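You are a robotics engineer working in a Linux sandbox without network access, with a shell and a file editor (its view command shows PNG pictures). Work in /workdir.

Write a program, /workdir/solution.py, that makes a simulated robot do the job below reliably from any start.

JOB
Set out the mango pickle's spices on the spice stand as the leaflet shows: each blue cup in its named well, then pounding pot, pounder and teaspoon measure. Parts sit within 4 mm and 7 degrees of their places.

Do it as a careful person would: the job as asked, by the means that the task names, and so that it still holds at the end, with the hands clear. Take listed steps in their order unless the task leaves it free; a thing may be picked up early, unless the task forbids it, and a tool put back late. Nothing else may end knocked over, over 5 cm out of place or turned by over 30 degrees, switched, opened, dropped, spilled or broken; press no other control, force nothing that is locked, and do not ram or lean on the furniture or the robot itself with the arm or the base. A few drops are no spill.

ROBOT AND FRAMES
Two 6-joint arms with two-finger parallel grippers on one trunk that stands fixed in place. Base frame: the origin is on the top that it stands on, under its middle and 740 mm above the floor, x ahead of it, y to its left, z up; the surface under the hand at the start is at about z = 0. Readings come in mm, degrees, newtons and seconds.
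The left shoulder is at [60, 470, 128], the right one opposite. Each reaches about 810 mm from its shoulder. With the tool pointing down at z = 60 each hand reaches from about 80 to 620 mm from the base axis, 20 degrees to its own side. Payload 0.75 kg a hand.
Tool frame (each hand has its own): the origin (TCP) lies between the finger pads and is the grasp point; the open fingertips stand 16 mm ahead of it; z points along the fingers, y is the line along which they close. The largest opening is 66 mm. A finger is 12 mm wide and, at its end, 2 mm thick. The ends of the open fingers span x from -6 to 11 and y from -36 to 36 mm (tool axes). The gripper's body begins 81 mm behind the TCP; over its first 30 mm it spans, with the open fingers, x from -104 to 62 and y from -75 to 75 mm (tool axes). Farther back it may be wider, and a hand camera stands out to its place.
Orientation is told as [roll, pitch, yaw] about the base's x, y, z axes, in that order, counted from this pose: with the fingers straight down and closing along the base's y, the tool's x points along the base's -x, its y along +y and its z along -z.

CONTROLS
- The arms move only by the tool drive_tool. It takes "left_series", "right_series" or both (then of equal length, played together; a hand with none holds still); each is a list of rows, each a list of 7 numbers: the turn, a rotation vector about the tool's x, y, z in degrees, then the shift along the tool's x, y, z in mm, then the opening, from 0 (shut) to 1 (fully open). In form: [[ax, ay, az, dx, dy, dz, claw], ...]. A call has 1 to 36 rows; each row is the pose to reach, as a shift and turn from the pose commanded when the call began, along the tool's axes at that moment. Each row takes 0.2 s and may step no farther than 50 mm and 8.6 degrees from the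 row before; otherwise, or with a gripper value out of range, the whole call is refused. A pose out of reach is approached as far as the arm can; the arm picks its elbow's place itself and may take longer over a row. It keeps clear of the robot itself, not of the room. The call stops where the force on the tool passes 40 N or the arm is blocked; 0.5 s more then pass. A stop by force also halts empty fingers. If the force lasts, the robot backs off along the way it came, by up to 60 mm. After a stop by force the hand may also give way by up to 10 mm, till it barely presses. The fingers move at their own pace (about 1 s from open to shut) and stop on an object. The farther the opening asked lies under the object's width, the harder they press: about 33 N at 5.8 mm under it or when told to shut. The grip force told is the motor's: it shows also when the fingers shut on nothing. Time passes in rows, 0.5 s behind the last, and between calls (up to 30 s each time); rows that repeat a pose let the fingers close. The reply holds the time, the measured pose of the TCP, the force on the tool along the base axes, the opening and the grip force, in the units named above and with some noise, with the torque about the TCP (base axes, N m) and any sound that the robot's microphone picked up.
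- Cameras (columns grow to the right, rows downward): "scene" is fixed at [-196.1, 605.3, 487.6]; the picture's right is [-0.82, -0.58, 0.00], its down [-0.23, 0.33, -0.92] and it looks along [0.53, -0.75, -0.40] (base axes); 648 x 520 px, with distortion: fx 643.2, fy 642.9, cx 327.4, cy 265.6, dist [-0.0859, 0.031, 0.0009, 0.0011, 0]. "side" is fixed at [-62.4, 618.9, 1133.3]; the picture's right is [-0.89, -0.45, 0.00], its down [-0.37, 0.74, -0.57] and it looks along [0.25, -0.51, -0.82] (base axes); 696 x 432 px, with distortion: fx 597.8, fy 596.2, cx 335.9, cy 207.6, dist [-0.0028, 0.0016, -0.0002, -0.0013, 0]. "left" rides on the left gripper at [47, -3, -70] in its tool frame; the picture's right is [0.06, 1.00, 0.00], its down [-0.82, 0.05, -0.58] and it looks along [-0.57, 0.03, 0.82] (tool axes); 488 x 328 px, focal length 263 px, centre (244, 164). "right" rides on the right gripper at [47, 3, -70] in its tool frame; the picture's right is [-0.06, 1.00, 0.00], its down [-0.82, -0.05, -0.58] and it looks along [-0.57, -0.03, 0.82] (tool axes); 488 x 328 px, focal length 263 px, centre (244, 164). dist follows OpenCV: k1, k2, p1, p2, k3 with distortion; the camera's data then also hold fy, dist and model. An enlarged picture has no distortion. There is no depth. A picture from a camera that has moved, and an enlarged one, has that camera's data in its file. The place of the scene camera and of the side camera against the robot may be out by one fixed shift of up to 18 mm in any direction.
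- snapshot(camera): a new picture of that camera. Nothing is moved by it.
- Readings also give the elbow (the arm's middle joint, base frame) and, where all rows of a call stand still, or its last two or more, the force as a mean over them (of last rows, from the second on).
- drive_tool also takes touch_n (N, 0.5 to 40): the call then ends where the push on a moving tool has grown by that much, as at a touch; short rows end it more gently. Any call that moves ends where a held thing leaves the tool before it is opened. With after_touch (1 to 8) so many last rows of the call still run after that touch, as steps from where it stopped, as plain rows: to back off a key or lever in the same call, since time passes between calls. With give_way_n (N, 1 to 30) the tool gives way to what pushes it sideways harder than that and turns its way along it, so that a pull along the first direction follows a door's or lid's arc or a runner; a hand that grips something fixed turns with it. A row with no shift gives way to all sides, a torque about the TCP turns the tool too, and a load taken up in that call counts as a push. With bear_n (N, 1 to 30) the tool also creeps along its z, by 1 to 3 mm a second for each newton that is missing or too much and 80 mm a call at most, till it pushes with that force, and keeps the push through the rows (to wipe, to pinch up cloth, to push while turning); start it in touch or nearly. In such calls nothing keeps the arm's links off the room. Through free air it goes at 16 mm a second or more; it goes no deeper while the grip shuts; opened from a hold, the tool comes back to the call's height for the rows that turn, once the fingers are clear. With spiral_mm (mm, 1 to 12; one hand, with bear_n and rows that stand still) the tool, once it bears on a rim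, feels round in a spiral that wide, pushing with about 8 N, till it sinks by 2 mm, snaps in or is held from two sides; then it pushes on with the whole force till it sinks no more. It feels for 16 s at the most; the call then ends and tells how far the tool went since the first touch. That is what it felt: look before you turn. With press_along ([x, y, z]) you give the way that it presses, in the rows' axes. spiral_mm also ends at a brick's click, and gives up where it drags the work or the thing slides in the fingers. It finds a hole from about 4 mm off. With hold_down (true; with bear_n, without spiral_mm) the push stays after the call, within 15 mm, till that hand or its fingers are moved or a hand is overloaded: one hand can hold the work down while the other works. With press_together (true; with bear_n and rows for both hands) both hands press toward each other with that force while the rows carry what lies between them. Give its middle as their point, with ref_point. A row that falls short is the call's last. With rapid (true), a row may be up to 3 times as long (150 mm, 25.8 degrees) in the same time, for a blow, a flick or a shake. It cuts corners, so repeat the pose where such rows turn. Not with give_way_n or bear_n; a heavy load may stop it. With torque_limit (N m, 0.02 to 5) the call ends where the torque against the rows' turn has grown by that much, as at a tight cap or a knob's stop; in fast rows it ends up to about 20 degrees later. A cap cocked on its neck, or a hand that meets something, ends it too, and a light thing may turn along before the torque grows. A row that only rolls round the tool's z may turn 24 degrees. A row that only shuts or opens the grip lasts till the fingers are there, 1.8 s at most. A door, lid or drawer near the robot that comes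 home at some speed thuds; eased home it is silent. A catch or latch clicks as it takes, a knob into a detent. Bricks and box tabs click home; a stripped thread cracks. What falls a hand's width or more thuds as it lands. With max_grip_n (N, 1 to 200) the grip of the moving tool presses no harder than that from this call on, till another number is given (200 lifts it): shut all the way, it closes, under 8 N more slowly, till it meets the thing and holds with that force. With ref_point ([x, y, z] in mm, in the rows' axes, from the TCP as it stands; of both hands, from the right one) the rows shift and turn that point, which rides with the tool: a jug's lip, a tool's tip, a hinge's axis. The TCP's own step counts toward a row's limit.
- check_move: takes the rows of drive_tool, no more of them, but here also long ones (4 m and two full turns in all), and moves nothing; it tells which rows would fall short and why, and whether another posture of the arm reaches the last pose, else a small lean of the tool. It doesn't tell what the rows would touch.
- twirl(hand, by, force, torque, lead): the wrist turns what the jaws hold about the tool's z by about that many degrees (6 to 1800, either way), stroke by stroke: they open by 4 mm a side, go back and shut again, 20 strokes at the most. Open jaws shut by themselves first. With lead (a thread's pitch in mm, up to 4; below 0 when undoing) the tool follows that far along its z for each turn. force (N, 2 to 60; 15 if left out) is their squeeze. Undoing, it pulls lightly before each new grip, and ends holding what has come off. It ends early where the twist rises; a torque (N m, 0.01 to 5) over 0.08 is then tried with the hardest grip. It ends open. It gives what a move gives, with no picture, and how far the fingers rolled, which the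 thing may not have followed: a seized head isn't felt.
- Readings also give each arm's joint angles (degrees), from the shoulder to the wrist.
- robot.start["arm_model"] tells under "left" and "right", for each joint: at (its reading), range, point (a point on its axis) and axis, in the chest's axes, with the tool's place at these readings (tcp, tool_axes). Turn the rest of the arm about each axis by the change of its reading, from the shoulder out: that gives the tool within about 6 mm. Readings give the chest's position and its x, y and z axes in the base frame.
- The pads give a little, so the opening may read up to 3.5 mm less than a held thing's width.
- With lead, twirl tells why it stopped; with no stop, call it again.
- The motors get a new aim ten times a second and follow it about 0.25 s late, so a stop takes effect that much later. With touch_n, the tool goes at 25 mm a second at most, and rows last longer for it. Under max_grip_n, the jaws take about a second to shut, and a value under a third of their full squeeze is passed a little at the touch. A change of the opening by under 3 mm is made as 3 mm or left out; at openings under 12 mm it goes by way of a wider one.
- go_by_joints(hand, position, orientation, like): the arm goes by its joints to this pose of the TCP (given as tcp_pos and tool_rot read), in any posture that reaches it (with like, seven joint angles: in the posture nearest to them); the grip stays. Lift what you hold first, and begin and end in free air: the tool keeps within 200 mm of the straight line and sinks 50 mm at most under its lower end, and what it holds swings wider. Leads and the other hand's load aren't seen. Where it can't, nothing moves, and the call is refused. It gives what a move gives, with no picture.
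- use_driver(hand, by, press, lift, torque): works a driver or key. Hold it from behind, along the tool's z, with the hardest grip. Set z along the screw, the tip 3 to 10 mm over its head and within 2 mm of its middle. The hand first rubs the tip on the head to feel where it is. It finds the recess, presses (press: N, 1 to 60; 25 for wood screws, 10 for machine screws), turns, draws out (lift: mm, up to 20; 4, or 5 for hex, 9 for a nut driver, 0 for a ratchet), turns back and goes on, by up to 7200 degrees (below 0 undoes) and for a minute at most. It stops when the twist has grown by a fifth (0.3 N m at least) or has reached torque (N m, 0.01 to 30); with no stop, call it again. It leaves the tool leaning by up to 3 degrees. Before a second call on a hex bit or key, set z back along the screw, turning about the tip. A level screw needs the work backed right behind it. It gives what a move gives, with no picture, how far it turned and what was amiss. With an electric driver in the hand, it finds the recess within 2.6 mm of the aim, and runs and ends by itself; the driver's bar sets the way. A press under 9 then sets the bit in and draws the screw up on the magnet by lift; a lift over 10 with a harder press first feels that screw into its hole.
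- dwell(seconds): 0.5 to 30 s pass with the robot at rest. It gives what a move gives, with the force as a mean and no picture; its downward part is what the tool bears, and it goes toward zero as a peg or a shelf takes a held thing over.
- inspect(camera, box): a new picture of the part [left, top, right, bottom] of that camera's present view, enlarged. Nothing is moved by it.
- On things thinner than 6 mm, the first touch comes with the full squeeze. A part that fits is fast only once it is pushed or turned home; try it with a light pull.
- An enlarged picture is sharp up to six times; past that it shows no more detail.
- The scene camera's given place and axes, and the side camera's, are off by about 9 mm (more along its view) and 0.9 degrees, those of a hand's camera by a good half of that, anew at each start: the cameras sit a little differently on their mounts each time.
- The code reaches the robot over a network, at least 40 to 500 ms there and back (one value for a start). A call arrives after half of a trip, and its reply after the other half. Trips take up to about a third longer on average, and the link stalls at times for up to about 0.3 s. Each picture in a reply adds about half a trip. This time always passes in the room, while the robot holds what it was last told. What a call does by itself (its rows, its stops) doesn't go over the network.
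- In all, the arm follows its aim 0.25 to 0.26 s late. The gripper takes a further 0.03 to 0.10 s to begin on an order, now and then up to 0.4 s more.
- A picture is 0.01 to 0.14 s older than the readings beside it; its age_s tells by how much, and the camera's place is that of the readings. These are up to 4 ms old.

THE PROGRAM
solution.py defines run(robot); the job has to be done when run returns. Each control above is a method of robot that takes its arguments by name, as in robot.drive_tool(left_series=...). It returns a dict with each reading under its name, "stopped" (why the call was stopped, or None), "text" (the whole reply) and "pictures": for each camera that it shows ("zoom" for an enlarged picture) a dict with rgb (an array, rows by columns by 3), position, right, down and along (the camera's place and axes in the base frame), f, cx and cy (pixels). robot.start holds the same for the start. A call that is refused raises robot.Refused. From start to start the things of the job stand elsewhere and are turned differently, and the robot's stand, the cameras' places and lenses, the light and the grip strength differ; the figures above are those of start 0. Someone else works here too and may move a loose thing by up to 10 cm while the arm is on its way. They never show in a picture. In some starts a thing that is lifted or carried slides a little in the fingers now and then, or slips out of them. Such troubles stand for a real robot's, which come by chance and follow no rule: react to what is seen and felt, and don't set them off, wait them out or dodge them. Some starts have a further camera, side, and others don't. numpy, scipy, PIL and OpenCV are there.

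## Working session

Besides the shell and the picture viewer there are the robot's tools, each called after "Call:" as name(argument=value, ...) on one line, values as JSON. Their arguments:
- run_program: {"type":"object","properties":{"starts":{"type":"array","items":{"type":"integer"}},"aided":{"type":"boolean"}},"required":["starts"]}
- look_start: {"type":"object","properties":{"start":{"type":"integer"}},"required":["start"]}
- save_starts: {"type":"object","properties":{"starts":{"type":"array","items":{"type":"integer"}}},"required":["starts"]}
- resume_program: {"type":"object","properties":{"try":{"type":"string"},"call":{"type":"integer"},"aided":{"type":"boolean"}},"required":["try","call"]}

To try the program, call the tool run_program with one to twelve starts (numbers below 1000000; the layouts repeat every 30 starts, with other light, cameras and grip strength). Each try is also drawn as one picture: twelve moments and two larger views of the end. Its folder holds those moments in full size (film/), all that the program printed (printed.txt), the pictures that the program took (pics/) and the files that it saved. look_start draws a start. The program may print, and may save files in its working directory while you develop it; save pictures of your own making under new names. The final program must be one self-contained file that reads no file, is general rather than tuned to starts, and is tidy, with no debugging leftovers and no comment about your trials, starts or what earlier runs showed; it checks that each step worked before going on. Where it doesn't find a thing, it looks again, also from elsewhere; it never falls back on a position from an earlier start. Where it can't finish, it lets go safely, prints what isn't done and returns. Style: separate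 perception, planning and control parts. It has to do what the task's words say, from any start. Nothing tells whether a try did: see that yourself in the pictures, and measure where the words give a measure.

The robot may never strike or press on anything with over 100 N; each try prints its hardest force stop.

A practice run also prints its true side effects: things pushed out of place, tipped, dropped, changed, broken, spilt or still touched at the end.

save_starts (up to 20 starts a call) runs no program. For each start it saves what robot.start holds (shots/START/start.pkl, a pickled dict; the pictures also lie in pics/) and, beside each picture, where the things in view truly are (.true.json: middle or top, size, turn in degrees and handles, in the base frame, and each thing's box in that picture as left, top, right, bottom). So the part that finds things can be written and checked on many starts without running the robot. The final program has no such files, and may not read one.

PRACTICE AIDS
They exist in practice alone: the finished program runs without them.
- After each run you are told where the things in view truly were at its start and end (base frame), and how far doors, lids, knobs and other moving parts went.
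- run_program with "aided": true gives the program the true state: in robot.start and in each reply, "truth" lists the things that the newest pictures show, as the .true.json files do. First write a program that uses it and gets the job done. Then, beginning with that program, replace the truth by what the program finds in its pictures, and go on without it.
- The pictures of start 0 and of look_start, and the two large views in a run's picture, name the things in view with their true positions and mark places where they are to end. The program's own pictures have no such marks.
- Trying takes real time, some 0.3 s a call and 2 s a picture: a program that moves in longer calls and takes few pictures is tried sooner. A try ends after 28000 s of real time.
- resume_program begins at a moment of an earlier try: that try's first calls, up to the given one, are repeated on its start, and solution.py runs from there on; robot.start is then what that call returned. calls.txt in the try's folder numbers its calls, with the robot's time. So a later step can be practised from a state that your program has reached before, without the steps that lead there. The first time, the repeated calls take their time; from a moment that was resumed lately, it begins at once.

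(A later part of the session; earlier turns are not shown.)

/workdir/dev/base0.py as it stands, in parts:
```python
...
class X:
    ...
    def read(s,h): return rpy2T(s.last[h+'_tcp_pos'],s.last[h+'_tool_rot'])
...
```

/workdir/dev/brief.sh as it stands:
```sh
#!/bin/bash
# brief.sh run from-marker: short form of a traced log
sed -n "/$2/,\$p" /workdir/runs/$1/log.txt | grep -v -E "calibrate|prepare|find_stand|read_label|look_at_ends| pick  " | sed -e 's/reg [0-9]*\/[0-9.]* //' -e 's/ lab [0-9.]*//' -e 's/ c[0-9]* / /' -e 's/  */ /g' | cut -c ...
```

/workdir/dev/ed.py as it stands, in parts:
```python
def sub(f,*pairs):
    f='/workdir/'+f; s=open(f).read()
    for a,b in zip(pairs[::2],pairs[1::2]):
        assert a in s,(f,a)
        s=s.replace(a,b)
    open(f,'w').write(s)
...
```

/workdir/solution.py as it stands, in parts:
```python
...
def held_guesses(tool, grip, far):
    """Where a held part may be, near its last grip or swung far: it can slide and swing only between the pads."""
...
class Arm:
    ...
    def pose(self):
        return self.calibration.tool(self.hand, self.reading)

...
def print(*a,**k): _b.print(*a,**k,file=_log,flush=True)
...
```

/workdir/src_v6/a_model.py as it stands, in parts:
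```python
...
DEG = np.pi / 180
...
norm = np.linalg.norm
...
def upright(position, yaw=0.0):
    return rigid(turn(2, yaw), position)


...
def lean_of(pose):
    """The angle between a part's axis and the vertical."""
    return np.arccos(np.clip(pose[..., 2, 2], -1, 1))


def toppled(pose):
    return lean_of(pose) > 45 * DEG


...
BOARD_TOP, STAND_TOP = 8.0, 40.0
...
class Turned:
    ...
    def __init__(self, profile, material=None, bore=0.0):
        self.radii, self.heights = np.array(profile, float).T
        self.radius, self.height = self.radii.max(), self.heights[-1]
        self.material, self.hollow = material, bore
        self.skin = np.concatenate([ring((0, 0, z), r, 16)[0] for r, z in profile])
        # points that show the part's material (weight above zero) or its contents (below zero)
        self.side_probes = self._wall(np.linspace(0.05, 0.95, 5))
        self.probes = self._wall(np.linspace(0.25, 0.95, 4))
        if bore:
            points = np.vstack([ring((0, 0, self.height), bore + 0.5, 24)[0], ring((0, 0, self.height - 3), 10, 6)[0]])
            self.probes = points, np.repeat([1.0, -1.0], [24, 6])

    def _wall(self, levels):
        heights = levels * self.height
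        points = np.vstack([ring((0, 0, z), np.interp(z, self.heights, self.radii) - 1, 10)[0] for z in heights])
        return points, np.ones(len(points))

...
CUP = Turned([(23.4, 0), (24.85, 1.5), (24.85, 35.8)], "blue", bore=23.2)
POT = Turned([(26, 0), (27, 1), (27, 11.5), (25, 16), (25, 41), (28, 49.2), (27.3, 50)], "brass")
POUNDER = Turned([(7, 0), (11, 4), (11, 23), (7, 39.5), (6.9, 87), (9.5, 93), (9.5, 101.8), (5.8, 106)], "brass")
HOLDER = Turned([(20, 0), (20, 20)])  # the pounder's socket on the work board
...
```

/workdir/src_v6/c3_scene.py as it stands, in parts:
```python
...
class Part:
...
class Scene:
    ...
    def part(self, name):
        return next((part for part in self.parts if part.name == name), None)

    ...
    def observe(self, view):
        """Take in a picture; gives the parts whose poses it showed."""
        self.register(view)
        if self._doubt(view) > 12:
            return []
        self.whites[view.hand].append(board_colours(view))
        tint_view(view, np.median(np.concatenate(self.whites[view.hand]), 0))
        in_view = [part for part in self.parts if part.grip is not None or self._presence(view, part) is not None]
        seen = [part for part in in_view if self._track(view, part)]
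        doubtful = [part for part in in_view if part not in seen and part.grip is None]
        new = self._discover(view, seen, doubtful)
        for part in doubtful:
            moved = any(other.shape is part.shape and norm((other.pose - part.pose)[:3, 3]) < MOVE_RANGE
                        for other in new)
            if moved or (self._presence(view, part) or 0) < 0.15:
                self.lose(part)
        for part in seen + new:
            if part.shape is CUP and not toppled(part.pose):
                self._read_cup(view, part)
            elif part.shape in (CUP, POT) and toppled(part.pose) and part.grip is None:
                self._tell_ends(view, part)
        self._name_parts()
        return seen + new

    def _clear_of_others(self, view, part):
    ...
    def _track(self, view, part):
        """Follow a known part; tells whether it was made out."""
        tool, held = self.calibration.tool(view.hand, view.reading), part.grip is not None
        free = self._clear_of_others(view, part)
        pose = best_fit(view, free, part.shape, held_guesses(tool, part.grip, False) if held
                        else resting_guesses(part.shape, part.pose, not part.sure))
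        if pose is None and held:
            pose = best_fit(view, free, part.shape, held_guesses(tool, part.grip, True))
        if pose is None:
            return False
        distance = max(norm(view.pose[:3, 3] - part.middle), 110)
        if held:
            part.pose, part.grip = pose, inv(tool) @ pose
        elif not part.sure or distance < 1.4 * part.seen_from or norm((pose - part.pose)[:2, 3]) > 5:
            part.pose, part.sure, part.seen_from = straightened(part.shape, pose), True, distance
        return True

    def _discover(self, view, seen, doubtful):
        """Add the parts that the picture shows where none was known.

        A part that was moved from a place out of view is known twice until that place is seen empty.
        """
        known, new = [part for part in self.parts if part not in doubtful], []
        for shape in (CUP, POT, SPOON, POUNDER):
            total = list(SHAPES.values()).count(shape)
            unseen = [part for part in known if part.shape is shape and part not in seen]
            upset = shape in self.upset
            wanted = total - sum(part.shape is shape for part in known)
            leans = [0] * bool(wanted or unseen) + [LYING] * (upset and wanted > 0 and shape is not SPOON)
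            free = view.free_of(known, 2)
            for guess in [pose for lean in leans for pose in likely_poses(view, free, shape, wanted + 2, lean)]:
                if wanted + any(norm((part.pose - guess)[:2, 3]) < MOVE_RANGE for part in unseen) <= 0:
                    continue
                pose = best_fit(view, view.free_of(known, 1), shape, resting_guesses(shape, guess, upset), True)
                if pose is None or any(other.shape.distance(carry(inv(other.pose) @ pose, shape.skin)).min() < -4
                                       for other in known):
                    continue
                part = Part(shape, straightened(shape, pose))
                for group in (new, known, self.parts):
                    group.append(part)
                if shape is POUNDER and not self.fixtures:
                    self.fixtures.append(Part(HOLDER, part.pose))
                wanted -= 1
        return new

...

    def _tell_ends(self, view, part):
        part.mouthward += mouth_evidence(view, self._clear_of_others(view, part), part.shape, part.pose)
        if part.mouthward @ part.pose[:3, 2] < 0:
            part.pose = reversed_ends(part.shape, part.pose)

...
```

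```bash
cd /workdir && dev/brief.sh 033_start556 "== turmeric" 48; grep -B7 -A8 "not seen between" runs/033_start432/log.txt runs/033_start519/log.txt -h | sed -e 's/  */ /g' | cut -c1-110
```

```text
== turmeric
 11 l search n7 w66.0 
 12 r search n8 w66.0 S [-112.4 -230.9 9.8] yaw -0.0 lean 0.0
 14 r hover n8 w66.0 S [-113.4 -232.5 8.2] yaw -87.0 lean 0.0
 pick right turmeric tool [-7.0 -10.0 0.0]
 held 48.5 18.1
 put [-22.0 95.5 30.0] tool [80.0 -10.0 0.0]
 STOP 45 stopped in row 6 (right hand): the held thing left the tool; the commanded pose is now the measured one
Setback: the right arm stopped: stopped in row 6 (right hand): the held thing left the tool; the commanded pose is now the measure
 17 r locate n8 w65.8 S [-165.5 -220.7 24.5] yaw 168.0 lean 87.9
 21 r hover n8 w65.8 S [-166.2 -221.9 23.9] yaw 167.9 lean 89.2
 pick right turmeric tool [167.9 29.2 0.0]
 held 49.2 16.6
 put [-70.0 34.7 48.0] tool [168.0 -40.0 0.0]
Setback: the right hand fell short.
 put [-62.5 -248.6 32.9] tool [168.3 30.0 0.0]
 24 r align n8 w49.2 S [-64.4 -245.8 42.8] yaw 168.2 lean 88.1 pad [0.5 0.0 -1.6]
 25 r align n8 w49.2 S [-62.4 -248.6 36.2] yaw 168.3 lean 89.7 pad [0.4 0.0 -1.7]
 26 r lower n8 w49.2 S [-60.7 -247.4 33.0] yaw 168.7 lean 89.6 pad [0.7 -0.1 -0.5]
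 27 r let_go n8 w60.2 S [-60.7 -248.1 33.4] yaw 168.7 lean 90.2
 28 r locate n8 w66.0 S [-60.3 -247.3 32.7] yaw 168.6 lean 89.8
 32 r hover n8 w66.0 S [-60.6 -248.1 32.8] yaw 168.8 lean 89.9
 pick right turmeric tool [168.8 34.9 -0.0]
 held 49.2 15.6
 put [-72.2 31.2 48.0] tool [128.4 -35.0 0.0]
 35 r align n8 w49.2 S [-71.4 32.0 62.9] yaw 128.6 lean 25.3 pad [-0.9 -0.1 2.2]
 36 r align n8 w48.7 S [-71.5 30.3 52.8] yaw 128.6 lean 20.4 pad [-0.3 -0.1 1.3]
 37 r lower n8 w48.7 S [-71.8 31.3 46.5] yaw 128.5 lean 18.0 pad [-0.5 -0.0 0.1]
 38 r let_go n8 w59.8 S [-74.4 33.7 40.1] yaw 128.5 lean 0.0
 41 l hover n8 w66.0 S [-74.2 34.1 39.8] yaw -129.5 lean 0.0
 pick left turmeric tool [40.5 0.0 0.0]
 held 48.5 18.3
 put [-22.0 95.5 30.0] tool [170.0 0.0 0.0]
 44 l align n8 w48.5 S [-23.0 94.7 52.7] yaw 0.1 lean 0.9 pad [-1.5 0.1 0.6]
 45 l align n8 w48.5 S [-21.7 96.0 43.6] yaw 0.0 lean 0.1 pad [-1.5 -0.0 0.6]
 46 l lower n8 w48.5 S [-21.0 96.3 35.6] yaw -0.0 lean 0.3 pad [-1.6 -0.0 0.6]
 47 l lower n8 w48.5 S [-21.3 96.4 30.2] yaw 0.0 lean 0.2 pad [-1.6 -0.0 0.7]
 48 l let_go n8 w59.5 S [-21.5 96.5 28.6] yaw 0.0 lean 0.0
== chilli
 52 r hover n8 w65.8 S [-36.6 -302.5 8.2] yaw -78.0 lean 0.0
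 pick right chilli tool [92.0 10.0 0.0]
 held 48.5 18.0
 put [39.3 64.2 30.0] tool [170.0 10.0 0.0]
 55 r align n8 w48.5 S [39.8 66.5 53.4] yaw 0.1 lean 2.4 pad [-0.5 -0.2 1.6]
 56 r align n8 w48.5 S [38.8 64.8 43.3] yaw -0.2 lean 0.9 pad [-0.7 -0.2 1.9]
 57 r lower n8 w48.5 S [39.6 65.0 36.2] yaw 0.1 lean 0.5 pad [-0.8 -0.1 2.1]
 58 r lower n8 w48.5 S [38.7 65.1 30.2] yaw -0.0 lean 0.4 pad [-1.0 -0.2 2.4]
 59 r let_go n8 w59.5 S [38.9 65.1 28.7] yaw -0.0 lean 0.0
 76 c262 r lower reg 46/0.92 n8 w52.3 S [-32.1 0.5 35.7] yaw -0.1 lean 0.3 pad [0.1 -0.1 -1.0]
 77 c264 r lower reg 44/0.93 n8 w52.3 S [-32.4 0.8 31.2] yaw -0.3 lean 0.3 pad [0.1 -0.1 -1.1]
 78 c267 r let_go reg 76/0.89 n8 w65.3 S [-32.3 0.8 31.3] yaw -0.3 lean 0.0
== pounder
 79 c272 l hover reg 10/1.00 n8 w43.5 - [43.8 297.6 3.8] yaw 0.0 lean 0.0
 pick left pounder tool [-10.0 0.0 0.0]
 80 c274 l pick reg 8/1.00 n8 w43.5 - [43.8 297.6 3.8] yaw 0.0 lean 0.0
Setback: it is not seen between the fingers.
 81 c279 l locate reg 17/0.32 n8 w65.9 S [40.5 285.3 8.6] yaw 0.0 lean 0.0
 82 c282 l hover reg 11/1.00 n8 w43.0 S [40.3 285.7 8.4] yaw -0.0 lean 0.0
 pick left pounder tool [-50.0 0.0 0.0]
 83 c285 l pick reg 9/0.78 n8 w43.0 S [40.5 285.3 8.0] yaw -0.0 lean 0.0
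 84 c287 l pick reg 4/0.56 n8 w43.0 S [40.2 285.6 8.3] yaw 0.0 lean 0.0
 held 18.3 32.6
 put [-78.0 78.0 18.0] tool [-10.0 0.0 0.0]
 85 c291 l align reg 22/0.73 n8 w18.3 S [-75.7 77.0 52.6] yaw 39.8 lean 1.6 pad [0.6 -0.2 0.7]
--
 97 c327 r lower reg 41/0.89 n8 w52.1 S [-32.0 0.8 35.0] yaw -0.1 lean 0.1 pad [-0.4 -0.0 -1.0]
 98 c329 r lower reg 39/0.86 n8 w52.1 S [-32.0 0.8 31.1] yaw -0.1 lean 0.3 pad [-0.3 0.0 -1.0]
 99 c332 r let_go reg 85/0.80 n8 w65.1 S [-31.9 0.8 30.8] yaw -0.1 lean 0.0
== pounder
100 c337 l hover reg 0/0.00 n8 w43.0 S [40.4 285.8 8.5] yaw 0.0 lean 0.0
 pick left pounder tool [60.0 0.0 0.0]
101 c339 l pick reg 0/0.00 n8 w43.0 - [40.4 285.8 8.5] yaw 0.0 lean 0.0
Setback: it is not seen between the fingers.
102 c344 l locate reg 7/0.93 n8 w65.9 S [39.9 285.3 9.3] yaw 0.0 lean 0.0
103 c348 l hover reg 22/0.58 n8 w42.7 S [40.1 284.4 9.2] yaw 0.0 lean 0.0
 pick left pounder tool [-170.0 0.0 0.0]
104 c351 l pick reg 12/1.00 n8 w42.7 S [40.0 284.5 9.5] yaw 0.0 lean 0.0
105 c353 l pick reg 9/1.00 n8 w42.7 S [40.2 285.0 9.4] yaw 0.0 lean 0.0
 held 18.3 28.9
 put [-78.0 78.0 18.0] tool [-170.0 0.0 0.0]
106 c357 l align reg 36/0.97 n8 w18.3 S [-77.0 76.3 56.4] yaw -0.0 lean 1.0 pad [1.2 -0.1 -0.7]
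```

```bash
cd /workdir/dev && python - <<'EOF'
from ed import *
sub('src/c3_scene.py',
"""                if shape is POUNDER and not self.fixtures:
                    self.fixtures.append(Part(HOLDER, part.pose))
""","",
"""            elif part.shape in (CUP, POT) and toppled(part.pose) and part.grip is None:
                self._tell_ends(view, part)
""","""            elif part.shape in (CUP, POT) and toppled(part.pose) and part.grip is None:
                self._tell_ends(view, part)
            elif part.shape is POUNDER and part.grip is None:
                self._place_socket(part)
""",
"""    def _tell_ends(self, view, part):
""",'''    def _place_socket(self, pounder):
        """The pounder's socket is known from the pounder, for as long as that stands in it."""
        spot = pounder.pose[:2, 3]
        if all(norm(spot - socket.pose[:2, 3]) < 20 and lean_of(pounder.pose) < 8 * DEG for socket in self.fixtures):
            self.fixtures = [Part(HOLDER, upright((*spot, BOARD_TOP)))]

    def _tell_ends(self, view, part):
        """Turn a lying part's pose end for end if its mouth shows at the other end."""
''')
sub('src/a_model.py',
"""        # points that show the part's material (weight above zero) or its contents (below zero)
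        self.side_probes = self._wall(np.linspace(0.05, 0.95, 5))
        self.probes = self._wall(np.linspace(0.25, 0.95, 4))
""","""        # points that show the part's material (weight above zero) or its contents (below zero), standing and lying
        self.probes, self.side_probes = self._wall(np.linspace(0.25, 0.95, 4)), self._wall(np.linspace(0.05, 0.95, 5))
""")
sub('src/c3_scene.py',"held_guesses(tool, part.grip, False) if held","held_guesses(tool, part.grip, far=False) if held","held_guesses(tool, part.grip, True)","held_guesses(tool, part.grip, far=True)")
EOF
cd .. && python build.py && awk 'length>120{print FILENAME": "FNR}' solution.py; python - <<'EOF'
import ast,re,collections
src=open('/workdir/solution.py').read(); t=ast.parse(src)
used=collections.Counter()
for n in ast.walk(t):
    if isinstance(n,ast.Name) and isinstance(n.ctx,ast.Load): used[n.id]+=1
    if isinstance(n,ast.Attribute) and isinstance(n.ctx,ast.Load): used[n.attr]+=1
for n in ast.walk(t):
    if isinstance(n,(ast.FunctionDef,ast.ClassDef)) and not used[n.name] and not n.name.startswith('__'): print('unused def',n.name)
    if isinstance(n,ast.Name) and isinstance(n.ctx,ast.Store) and not used[n.id] and n.id!='_': print('unused name',n.id,n.lineno)
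    if isinstance(n,ast.Attribute) and isinstance(n.ctx,ast.Store) and not used[n.attr]: print('unused attr',n.attr,n.lineno)
    if isinstance(n,(ast.Import,ast.ImportFrom)):
        for a in n.names:
            if not used[a.asname or a.name]: print('unused import',a.name)
    if isinstance(n,ast.FunctionDef):
        loads={m.id for m in ast.walk(n) if isinstance(m,ast.Name) and isinstance(m.ctx,ast.Load)}
        for a in n.args.args:
            if a.arg not in loads and a.arg!='self': print('unused arg',n.name,a.arg)
        for m in ast.walk(n):
            if isinstance(m,ast.Name) and isinstance(m.ctx,ast.Store) and m.id not in loads and m.id!='_': print('unused local',n.name,m.id)
print(len(src.splitlines()),'lines')
EOF
grep -n -i -E "print\(|open\(|truth|pickle\.|trial|debug|\bstart [0-9]|todo" solution.py; grep -n "#" solution.py | grep -v -E "# ?(=====|----)" | cut -c1-150
```

```text
unused def run
1979 lines
1895:        print(f"Setback: {trouble}.")
1979:    print(f"Not in place: {', '.join(undone)}." if undone else "All parts are in place.")
21:# Models: rigid motions, the robot, the stand and the parts
25:LYING = 90 * DEG  # the lean of a part on its side
26:DOWN = np.diag([-1.0, 1.0, -1.0])  # the tool's axes with the fingers straight down
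138:PAD = np.array([2.0, 0.0, 8.0])  # midway between the pads, where they bite, tool frame
139:FINGERTIP = np.array([3.0, 0.0, 16.0])  # midway between the fingers' ends, tool frame
140:WALL_LINE = np.array([(-275.0, -473.0), (-225.0, -550.0), (-190.0, -570.0)])  # the upper arm stays left of it
201:# A finger's cross-sections: z, its span in x, its span in y beyond half the opening.
217:ORDER = SPICES + ("pot", "pounder", "spoon")  # the leaflet's steps
230:# Where each part's foot belongs. A cup's label lies on its -x side, the spoon's bowl on its +x side.
257:        # points that show the part's material (weight above zero) or its contents (below zero), standing and lying
346:HOLDER = Turned([(20, 0), (20, 20)])  # the pounder's socket on the work board
349:# How each is held: the point between the pads, the width there, and the squeeze in N.
352:# A toppled part is held near its centre of mass, lest it swing; the pounder a little high, to clear the board.
404:# Calibration: where the hands and their cameras truly are
414:    LOCAL_RANGE = 15 * DEG  # joint travel over which the local error is renewed
493:# Perception: fitting the models to the hand cameras' pictures
504:        self.free = self.frame  # the pixels that the fingers leave free
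505:        self.pose = None  # the camera in the table frame
571:    profile = level * (profile / level) ** 2.2 / 2.2  # undo the camera's gamma
590:    seen: float  # the summed weight of the model edges in view
591:    matched: float  # and of those that the picture bears out
674:        if not 0 < facing < 0.25:  # at a glancing angle the stand's side mirrors the board
812:    slack = max(2.0, reach / 5) if shape is POT else 2.0  # at its outline the pot mirrors the work board
819:    # seen from above, the pounder's shaft mirrors its surroundings and is missing from the map
957:        detail = (normals * sight).sum(1) / distance * view.focal / distance  # pixels per mm of wall
959:        bare *= ramp(level / (maximum_filter1d(level * bare, 21, mode="wrap") + 1), 0.5, 0.9)  # a label may be dark
977:MOVE_RANGE = 130.0  # how far from its last known place a part that was moved is looked for
985:    tints: list = field(default_factory=list)  # a cup's contents: weight and tint from each picture
987:    mouthward: np.ndarray = field(default_factory=lambda: np.zeros(3))  # while it lies, where its mouth seems to face
988:    grip: np.ndarray = None  # while it is held, its pose in the tool frame
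989:    sure: bool = True  # whether a picture has shown it since it was last touched or doubted
990:    seen_from: float = np.inf  # the distance from which its pose was measured
1003:        self.lost = None  # the last part that went missing
1004:        self.upset = set()  # the shapes of parts that may have toppled
1006:        self.sightings = dict.fromkeys(HANDS, 0)  # how often each camera has made out the stand
1202:# Planning: clearance, postures, viewpoints, grasps and routes
1216:# A toppled cup or pot is set down on one of these spots with so little lean that it settles on its foot.
1220:# Where there is little room, the hand comes at the spoon leaning to one side; the spoon rolls as the fingers shut.
1258:    grasp: np.ndarray  # the tool in the part's frame before the fingers shut
1259:    hold: np.ndarray  # and after
1260:    place: np.ndarray  # the part in the table frame
1270:        self.shunned = {hand: [] for hand in HANDS}  # poses that did not work out for a hand
1334:        if part.shape is SPOON:  # taken the other way round, it is held by its middle, so that its bowl stays in view
1466:# Control: moving soft, sticky arms to true poses
1635:# The job
1638:STAND_GUESSES = ((250, -40, 0), (170, 0, 0), (340, -80, 0), (250, 60, 0), (250, -140, 0))  # base frame
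1642:# How far a part may be shifted and turned from its place: when just set out, and when checked again later.
1670:        self.active = None  # the hand at work
1671:        self.done = set()  # the parts that have been seen in their places
```

```bash
cd /workdir && wc -l solution.py && md5sum solution.py && python -c "import ast;ast.parse(open('solution.py').read())" && ls runs | tail -5
```

```text
1979 solution.py
16fd823954f5f059abdde64574fdce3a  solution.py
033_start537
033_start556
033_start560
033_start573
033_start576
```

```bash
cd /workdir && sed -n 1,420p solution.py
```

```text
"""Set out the mango pickle's spices on the spice stand.

The hand cameras do all the seeing. The stand serves as a calibration target, so that
parts and hands are known in the *table frame*: origin on the table under the stand's
middle, x towards the stand's back, y to the left, z up. Lengths are mm, angles radians.

The file has five parts: models, calibration, perception, planning and control; the job
that ties them together comes last.
"""
import contextlib
import itertools
from dataclasses import dataclass, field

import cv2
import numpy as np
from scipy.ndimage import maximum_filter1d
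from scipy.optimize import linear_sum_assignment
from scipy.spatial.transform import Rotation

# ======================================================================================
# Models: rigid motions, the robot, the stand and the parts
# ======================================================================================

DEG = np.pi / 180
LYING = 90 * DEG  # the lean of a part on its side
DOWN = np.diag([-1.0, 1.0, -1.0])  # the tool's axes with the fingers straight down
inv = np.linalg.inv
norm = np.linalg.norm


def rigid(rotation=np.eye(3), position=(0, 0, 0)):
    """4x4 poses from rotations and positions; either may be a stack."""
    rotation, position = np.asarray(rotation, float), np.asarray(position, float)
    pose = np.zeros(np.broadcast_shapes(rotation.shape[:-2], position.shape[:-1]) + (4, 4))
    pose[..., :3, :3], pose[..., :3, 3], pose[..., 3, 3] = rotation, position, 1
    return pose


def turn(axis, angle):
    """Rotation matrices about axis 0, 1 or 2."""
    angle = np.asarray(angle, float)
    i, j = (axis + 1) % 3, (axis + 2) % 3
    rotation = np.zeros(angle.shape + (3, 3))
    rotation[..., axis, axis] = 1
    rotation[..., i, i] = rotation[..., j, j] = np.cos(angle)
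    rotation[..., j, i], rotation[..., i, j] = np.sin(angle), -np.sin(angle)
    return rotation


def from_twist(twist):
    """Poses from (rotation vector, shift)."""
    twist = np.asarray(twist, float)
    return rigid(Rotation.from_rotvec(twist[..., :3]).as_matrix(), twist[..., 3:])


def to_twist(pose):
    return np.concatenate([Rotation.from_matrix(pose[..., :3, :3]).as_rotvec(), pose[..., :3, 3]], -1)


def carry(pose, points):
    """Points (n, 3) as each of the poses places them."""
    return np.asarray(points, float) @ np.swapaxes(pose[..., :3, :3], -1, -2) + pose[..., None, :3, 3]


def shifted(pose, shift):
    return rigid(position=shift) @ pose


def raised(pose, height):
    return shifted(pose, (0, 0, height))


def wrap(angle):
    return (angle + np.pi) % (2 * np.pi) - np.pi


def upright(position, yaw=0.0):
    return rigid(turn(2, yaw), position)


def yaw_of(pose):
    return np.arctan2(-pose[..., 0, 1], pose[..., 1, 1])


def lean_of(pose):
    """The angle between a part's axis and the vertical."""
    return np.arccos(np.clip(pose[..., 2, 2], -1, 1))


def toppled(pose):
    return lean_of(pose) > 45 * DEG


def angle_between(first, second):
    return norm(to_twist(inv(first) @ second)[:3])


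def tool_pose(position, yaw, pitch=0.0, roll=0.0):
    return rigid(turn(2, yaw) @ turn(1, pitch) @ turn(0, roll) @ DOWN, position)


def tool_angles(pose):
    """Yaw, pitch and roll of a tool pose."""
    return Rotation.from_matrix(pose[..., :3, :3] @ DOWN).as_euler("ZYX")


def ring(centre, radius, count):
    """Points and anticlockwise tangents of a level circle."""
    angle = np.arange(count) * 2 * np.pi / count
    cos, sin, zero = np.cos(angle), np.sin(angle), np.zeros(count)
    return np.asarray(centre) + radius * np.c_[cos, sin, zero], np.c_[-sin, cos, zero]


def line(start, end, count):
    """Points and tangents of a segment, without its ends."""
    start, end = np.asarray(start, float), np.asarray(end, float)
    share = np.arange(1, count + 1)[:, None] / (count + 1)
    return start + share * (end - start), np.tile((end - start) / norm(end - start), (count, 1))


def join(pieces):
    """Concatenate tuples of arrays column by column."""
    return tuple(np.concatenate(column) for column in zip(*pieces))


def lattice(*axes):
    return np.array(list(itertools.product(*axes)), float)


# ---- The arms ------------------------------------------------------------------------

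HANDS = ("left", "right")
SIDE = {"left": 1, "right": -1}
SHOULDER = {hand: np.array([60.0, 470.0 * side, 128.0]) for hand, side in SIDE.items()}
UPPER_ARM, FOREARM, HAND_LENGTH = np.array([60.0, 0.0, 300.0]), 300.0, 200.0
WRIST_TO_TOOL = np.array([[0.0, 0.0, 1.0], [0.0, 1.0, 0.0], [-1.0, 0.0, 0.0]])
FULL_OPENING = 66.0
PAD = np.array([2.0, 0.0, 8.0])  # midway between the pads, where they bite, tool frame
FINGERTIP = np.array([3.0, 0.0, 16.0])  # midway between the fingers' ends, tool frame
WALL_LINE = np.array([(-275.0, -473.0), (-225.0, -550.0), (-190.0, -570.0)])  # the upper arm stays left of it


def forward_kinematics(hand, joints):
    """The tool's pose in the base frame for six joint angles, counted as on the right arm."""
    q = np.moveaxis(np.asarray(joints), -1, 0)
    upper = turn(2, q[0]) @ turn(1, q[1])
    fore = upper @ turn(1, q[2] - np.pi / 2)
    axes = fore @ turn(0, q[3]) @ turn(1, q[4]) @ turn(0, q[5]) @ WRIST_TO_TOOL
    wrist = SHOULDER[hand] + upper @ UPPER_ARM + FOREARM * fore[..., 0]
    return rigid(axes, wrist + HAND_LENGTH * axes[..., 2])


def wrist_from_shoulder(hand, pose):
    return pose[..., :3, 3] - HAND_LENGTH * pose[..., :3, 2] - SHOULDER[hand]


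def lean_limit(hand, waist, stand):
    """The shoulder angle down to which the upper arm may lean back and keep off the wall and its sill."""
    waists, leans = np.arange(-180, 181, 3) * DEG, np.arange(0, -70, -0.25) * DEG
    outwards = np.c_[np.cos(waists), np.sin(waists), 0 * waists][:, None]
    tops = carry(inv(stand), SHOULDER[hand] + UPPER_ARM[2] * np.sin(leans)[:, None] * outwards)
    clear = np.cumprod(tops[..., 1] > np.interp(tops[..., 0], *WALL_LINE.T), 1).sum(1)
    return np.interp(waist, waists, leans[np.maximum(clear - 1, 0)])


def within_reach(hand, pose, stand, span=596.0):
    """Poses moved level, if need be, till the wrist is neither too far from the shoulder nor too near."""
    wrist = wrist_from_shoulder(hand, pose)
    radius, height = norm(wrist[..., :2], axis=-1), wrist[..., 2]
    elbow = turn(1, lean_limit(hand, np.arctan2(wrist[..., 1], wrist[..., 0]), stand)) @ UPPER_ARM
    nearest = elbow[..., 0] + np.sqrt(np.maximum(FOREARM ** 2 - (height - elbow[..., 2]) ** 2, 0))
    share = np.clip(radius, nearest, np.sqrt(span ** 2 - height ** 2)) / radius
    return shifted(pose, (share - 1)[..., None] * wrist * [1, 1, 0])


def inverse_kinematics(hand, pose):
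    """The elbow-up joint angles for tool poses in the base frame."""
    wrist = wrist_from_shoulder(hand, pose)
    upper, crook = norm(UPPER_ARM), np.arctan2(UPPER_ARM[0], UPPER_ARM[2])
    span = np.clip(norm(wrist, axis=-1), 20, upper + FOREARM - 0.01)
    waist = np.arctan2(wrist[..., 1], wrist[..., 0])
    shoulder = (np.arctan2(norm(wrist[..., :2], axis=-1), wrist[..., 2]) - crook
                - np.arccos((upper ** 2 + span ** 2 - FOREARM ** 2) / (2 * upper * span)))
    elbow = np.pi + crook - np.arccos((upper ** 2 + FOREARM ** 2 - span ** 2) / (2 * upper * FOREARM))
    fore = turn(2, waist) @ turn(1, shoulder + elbow - np.pi / 2)
    rest = np.swapaxes(fore, -1, -2) @ pose[..., :3, :3] @ WRIST_TO_TOOL.T
    return np.stack([waist, shoulder, elbow, np.arctan2(rest[..., 1, 0], -rest[..., 2, 0]),
                     np.arccos(np.clip(rest[..., 0, 0], -1, 1)),
                     np.arctan2(rest[..., 0, 1], rest[..., 0, 2])], -1)


def gravity_load(joints):
    """The weight's torque on each joint, in rough proportion."""
    q = np.moveaxis(np.asarray(joints), -1, 0)
    dip = q[1] + q[2] - np.pi / 2
    wrist = 0.25 * (np.cos(dip) * np.cos(q[4]) - np.sin(dip) * np.sin(q[4]) * np.cos(q[3]))
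    elbow = 0.6 * np.cos(dip) + wrist
    return np.stack([0 * dip, np.sin(q[1] + 0.2) + elbow, elbow, 0 * dip, wrist, 0 * dip], -1)


# A finger's cross-sections: z, its span in x, its span in y beyond half the opening.
FINGER_SECTIONS = np.array([[16, -2, 8.2, 0, 2.3], [-14, -12.7, 14.3, 3, 14.8], [-33, -20, 19, 5, 23],
                            [-42, -28, 27, 6, 26], [-52, -28, 27, 6, 26], [-70, -20, 20, 6, 26]])


def finger_corners(opening, side, depths):
    """Corners of one finger's cross-sections at these tool z."""
    table = FINGER_SECTIONS[::-1]
    back, front, inner, outer = (np.interp(depths, table[:, 0], table[:, k]) for k in range(1, 5))
    return np.concatenate([np.c_[x, side * (opening / 2 + y), depths]
                           for x in (back, (back + front) / 2, front) for y in (inner, outer)])


# ---- The stand -----------------------------------------------------------------------

SPICES = ("turmeric", "chilli", "hing", "mustard", "salt")
ORDER = SPICES + ("pot", "pounder", "spoon")  # the leaflet's steps
BOARD_TOP, STAND_TOP = 8.0, 40.0
BOARD_HALF, STAND_HALF = np.array([120.0, 330.0]), np.array([102.0, 134.0])
WELL_FLOOR, HOLE_FLOOR, PEG_TOP = 30.0, 18.0, 50.0
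POT_WELL, POUNDER_HOLE = np.array([-32.0, 0.0]), np.array([-78.0, 78.0])
SPOKE = {name: (2 - k) * 42 * DEG for k, name in enumerate(SPICES)}
WELLS = {name: POT_WELL + 96 * np.array([np.cos(a), np.sin(a)]) for name, a in SPOKE.items()}
PEGS = lattice((-87.5, -68.5), (-117, -57))
PEG_HALF = np.array([2.5, 5.0])
WOOD, WHITE = np.array([160.0, 100.0, 60.0]), np.array([215.0, 215.0, 212.0])
LABEL_COLOUR = dict(zip(SPICES, np.array([[235.0, 195, 70], [205, 80, 60], [225, 222, 180],
                                          [70, 65, 45], [235, 235, 235]])))

# Where each part's foot belongs. A cup's label lies on its -x side, the spoon's bowl on its +x side.
PLACES = {name: upright([*WELLS[name], WELL_FLOOR]) for name in SPICES}
PLACES["pot"] = upright([*POT_WELL, WELL_FLOOR])
PLACES["pounder"] = upright([*POUNDER_HOLE, HOLE_FLOOR])
PLACES["spoon"] = upright([-78.0, -66.5, STAND_TOP], 90 * DEG)


def rectangle(half, z):
    """Corners of a level rectangle about the origin, anticlockwise."""
    return np.c_[np.array([[-1, -1], [1, -1], [1, 1], [-1, 1]]) * half, np.full(4, z)]


def label_corners(name):
    spoke = upright([*POT_WELL, 0], SPOKE[name])
    return carry(spoke, rectangle((6.55, 20.1), STAND_TOP) + [59.3, 0, 0])


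# ---- The parts -----------------------------------------------------------------------

class Turned:
    """A solid of revolution standing on the origin, given by (radius, height) pairs."""

    def __init__(self, profile, material=None, bore=0.0):
        self.radii, self.heights = np.array(profile, float).T
        self.radius, self.height = self.radii.max(), self.heights[-1]
        self.material, self.hollow = material, bore
        self.skin = np.concatenate([ring((0, 0, z), r, 16)[0] for r, z in profile])
        # points that show the part's material (weight above zero) or its contents (below zero), standing and lying
        self.probes, self.side_probes = self._wall(np.linspace(0.25, 0.95, 4)), self._wall(np.linspace(0.05, 0.95, 5))
        if bore:
            points = np.vstack([ring((0, 0, self.height), bore + 0.5, 24)[0], ring((0, 0, self.height - 3), 10, 6)[0]])
            self.probes = points, np.repeat([1.0, -1.0], [24, 6])

    def _wall(self, levels):
        heights = levels * self.height
        points = np.vstack([ring((0, 0, z), np.interp(z, self.heights, self.radii) - 1, 10)[0] for z in heights])
        return points, np.ones(len(points))

    def distance(self, points):
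        """Roughly how far points lie outside the solid; negative inside."""
        z = points[..., 2]
        radial = norm(points[..., :2], axis=-1) - np.interp(z, self.heights, self.radii)
        return corner_distance(radial, np.maximum(-z, z - self.height))

    def creases(self, eye):
        """Points and tangents that may lie on the outline as seen from the eye."""
        pieces = [ring((0, 0, z), r, int(2.4 * r) + 12) for r, z in zip(self.radii, self.heights)]
        bearing, reach = np.arctan2(eye[1], eye[0]), max(norm(eye[:2]), 1e-6)
        for r0, r1, z0, z1 in zip(self.radii, self.radii[1:], self.heights, self.heights[1:]):
            cosine = (r0 - (z0 - eye[2]) * (r1 - r0) / (z1 - z0)) / reach
            if abs(cosine) < 1 and z1 - z0 > 4:
                for angle in bearing + np.arccos(cosine) * np.array([-1, 1]):
                    cos, sin = np.cos(angle), np.sin(angle)
                    pieces.append(line((r0 * cos, r0 * sin, z0), (r1 * cos, r1 * sin, z1), int((z1 - z0) / 2.5)))
        return join(pieces)

    def mouth(self):
        """The inner edge of the rim."""
        return ring((0, 0, self.height), self.hollow, 60)

    def hulls(self):
        """Convex pieces that together cover the solid."""
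        return [self.skin[k:k + 32] for k in range(0, len(self.skin) - 16, 16)]


class Spoon:
    """The teaspoon measure, lying along x about its middle with the bowl at +x."""
    BOWL = Turned([(14.2, 0), (15, 1), (15, 16)], bore=12.45)
    BOWL_AT = np.array([44.5, 0.0, 0.0])
    HANDLE_AT, HANDLE_HALF, ROUNDING = np.array([-14.0, 0.0, 8.0]), np.array([45.5, 6.0, 8.0]), 1.3
    radius, height, material, hollow = 60.0, 16.0, "pale wood", 0.0

    def __init__(self):
        self.handle = self.HANDLE_AT + lattice(*[(-1, 1)] * 3) * self.HANDLE_HALF
        self.skin = np.vstack([self.BOWL.skin + self.BOWL_AT,
                               self.HANDLE_AT + lattice(np.linspace(-1, 1, 8), (-1, 1), (-1, 1)) * self.HANDLE_HALF])
        points = np.vstack([lattice(np.linspace(-56, 22, 5), (-4, 4), (14,)), ring(self.BOWL_AT + [0, 0, 13], 13, 8)[0],
                            lattice((-50, -10), (-17, 17), (7,))])
        self.probes = points, np.repeat([1.0, -1.0], [18, 4])

    def distance(self, points):
        return np.minimum(self.BOWL.distance(points - self.BOWL_AT),
                          box_distance(points - self.HANDLE_AT, self.HANDLE_HALF - self.ROUNDING) - self.ROUNDING)

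    def creases(self, eye):
        points, tangents = self.BOWL.creases(eye - self.BOWL_AT)
        pieces = [(points + self.BOWL_AT, tangents)]
        core = self.HANDLE_AT + lattice(*[(-1, 1)] * 3) * (self.HANDLE_HALF - self.ROUNDING)
        for start, end in itertools.combinations(core, 2):
            if np.count_nonzero(start != end) == 1:
                across = np.cross(end - start, eye - start)
                across *= self.ROUNDING / (norm(across) + 1e-9)
                pieces += [line(start + k * across, end + k * across, 24 if start[0] != end[0] else 6) for k in (-1, 1)]
        return join(pieces)

    def mouth(self):
        points, tangents = self.BOWL.mouth()
        return points + self.BOWL_AT, tangents

    def hulls(self):
        return [self.BOWL.skin + self.BOWL_AT, self.handle]


def corner_distance(first, second):
    """Distance to the meet of two half spaces at right angles, from the distance to each."""
    return np.hypot(np.maximum(first, 0), np.maximum(second, 0)) + np.minimum(np.maximum(first, second), 0)


def box_distance(points, half):
    beyond = np.abs(points) - half
    return norm(np.maximum(beyond, 0), axis=-1) + np.minimum(beyond.max(-1), 0)


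CUP = Turned([(23.4, 0), (24.85, 1.5), (24.85, 35.8)], "blue", bore=23.2)
POT = Turned([(26, 0), (27, 1), (27, 11.5), (25, 16), (25, 41), (28, 49.2), (27.3, 50)], "brass")
POUNDER = Turned([(7, 0), (11, 4), (11, 23), (7, 39.5), (6.9, 87), (9.5, 93), (9.5, 101.8), (5.8, 106)], "brass")
HOLDER = Turned([(20, 0), (20, 20)])  # the pounder's socket on the work board
SPOON = Spoon()

# How each is held: the point between the pads, the width there, and the squeeze in N.
GRASPS = {CUP: ((0, 0, 25.5), 50.0, 18.0), POT: ((0, 0, 42), 55.0, 33.0),
          POUNDER: ((0, 0, 96), 19.0, 33.0), SPOON: ((-28, 0, 12), 12.0, 33.0)}
# A toppled part is held near its centre of mass, lest it swing; the pounder a little high, to clear the board.
LYING_GRASP = {CUP: (0, 0, 25.5), POT: (0, 0, 24), POUNDER: (-3, 0, 55)}
SHAPES = {**dict.fromkeys(SPICES, CUP), "pot": POT, "pounder": POUNDER, "spoon": SPOON}


def on_stand(spots):
    return (np.abs(spots) < STAND_HALF).all(-1)


def support_height(spots, well_radius=7):
    """The height of what a part stands on at these spots (n, 2); it drops into a well within the radius."""
    height = np.where((np.abs(spots) < BOARD_HALF + 10).all(-1), BOARD_TOP, 0)
    height = np.where(on_stand(spots), STAND_TOP, height)
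    for name in ORDER[:-1]:
        height = np.where(norm(spots - PLACES[name][:2, 3], axis=-1) < well_radius, PLACES[name][2, 3], height)
    return height


def tipped(shape, lean):
    """A part's pose when it leans towards x, with its middle over the origin and its lowest point level with it."""
    pose = rigid(turn(1, lean)) @ rigid(position=(0, 0, -shape.height / 2))
    return raised(pose, -carry(pose, shape.skin)[:, 2].min())


def reversed_ends(shape, pose):
    """The pose of a lying part with its foot where its top was."""
    return pose @ rigid(turn(0, np.pi), (0, 0, shape.height))


def sunk(shape, pose):
    """Whether a part at this pose would reach into what it stands on."""
    skin = carry(pose, shape.skin)
    lowest = skin[skin[:, 2].argmin()]
    return lowest[2] < support_height(lowest[:2], 27) - 5


def unsteady(shape, pose):
    """Whether a part at this pose is tilted or raised, or stands across an edge."""
    return (lean_of(pose) > 3 * DEG or pose[2, 3] > support_height(pose[:2, 3]) + 4
            or np.ptp(support_height(carry(pose, shape.skin)[:, :2], 0)) > 0)


def seat_depth(shape, pose):
    """How deep a part at this pose sits in a well, in a socket or between the pegs."""
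    if on_stand(pose[:2, 3]):
        brim = PEG_TOP if shape is SPOON else STAND_TOP
    else:
        brim = BOARD_TOP + HOLDER.height if shape is POUNDER else 0
    return max(brim - pose[2, 3], 0) if lean_of(pose) < 20 * DEG else 0


# ======================================================================================
# Calibration: where the hands and their cameras truly are
# ======================================================================================

class Calibration:
    """A Kalman filter over the stand's place and the errors in both arms' readings."""
    ARM_SPREAD = {"joints": np.array([1.0, 0.7, 0.7, 3.0, 3.0, 3.0]) * DEG,
                  "flex": np.array([0.01, 0.5, 0.7, 0.01, 1.5, 0.01]) * DEG,
                  "base": np.array([5.0, 5.0, 4.0]),
                  "mount": np.r_[[0.5 * DEG] * 3, 5.0, 4.0, 6.0],
                  "local": np.r_[[0.15 * DEG] * 3, 0.7, 0.7, 0.9]}
    LOCAL_RANGE = 15 * DEG  # joint travel over which the local error is renewed

    def __init__(self, mounts):
        self.nominal_mount = mounts
        self.slots, spread = {"stand": slice(0, 3)}, [300.0, 300.0, 30 * DEG]
        for hand, (key, values) in itertools.product(HANDS, self.ARM_SPREAD.items()):
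            self.slots[hand, key] = slice(len(spread), len(spread) + len(values))
```

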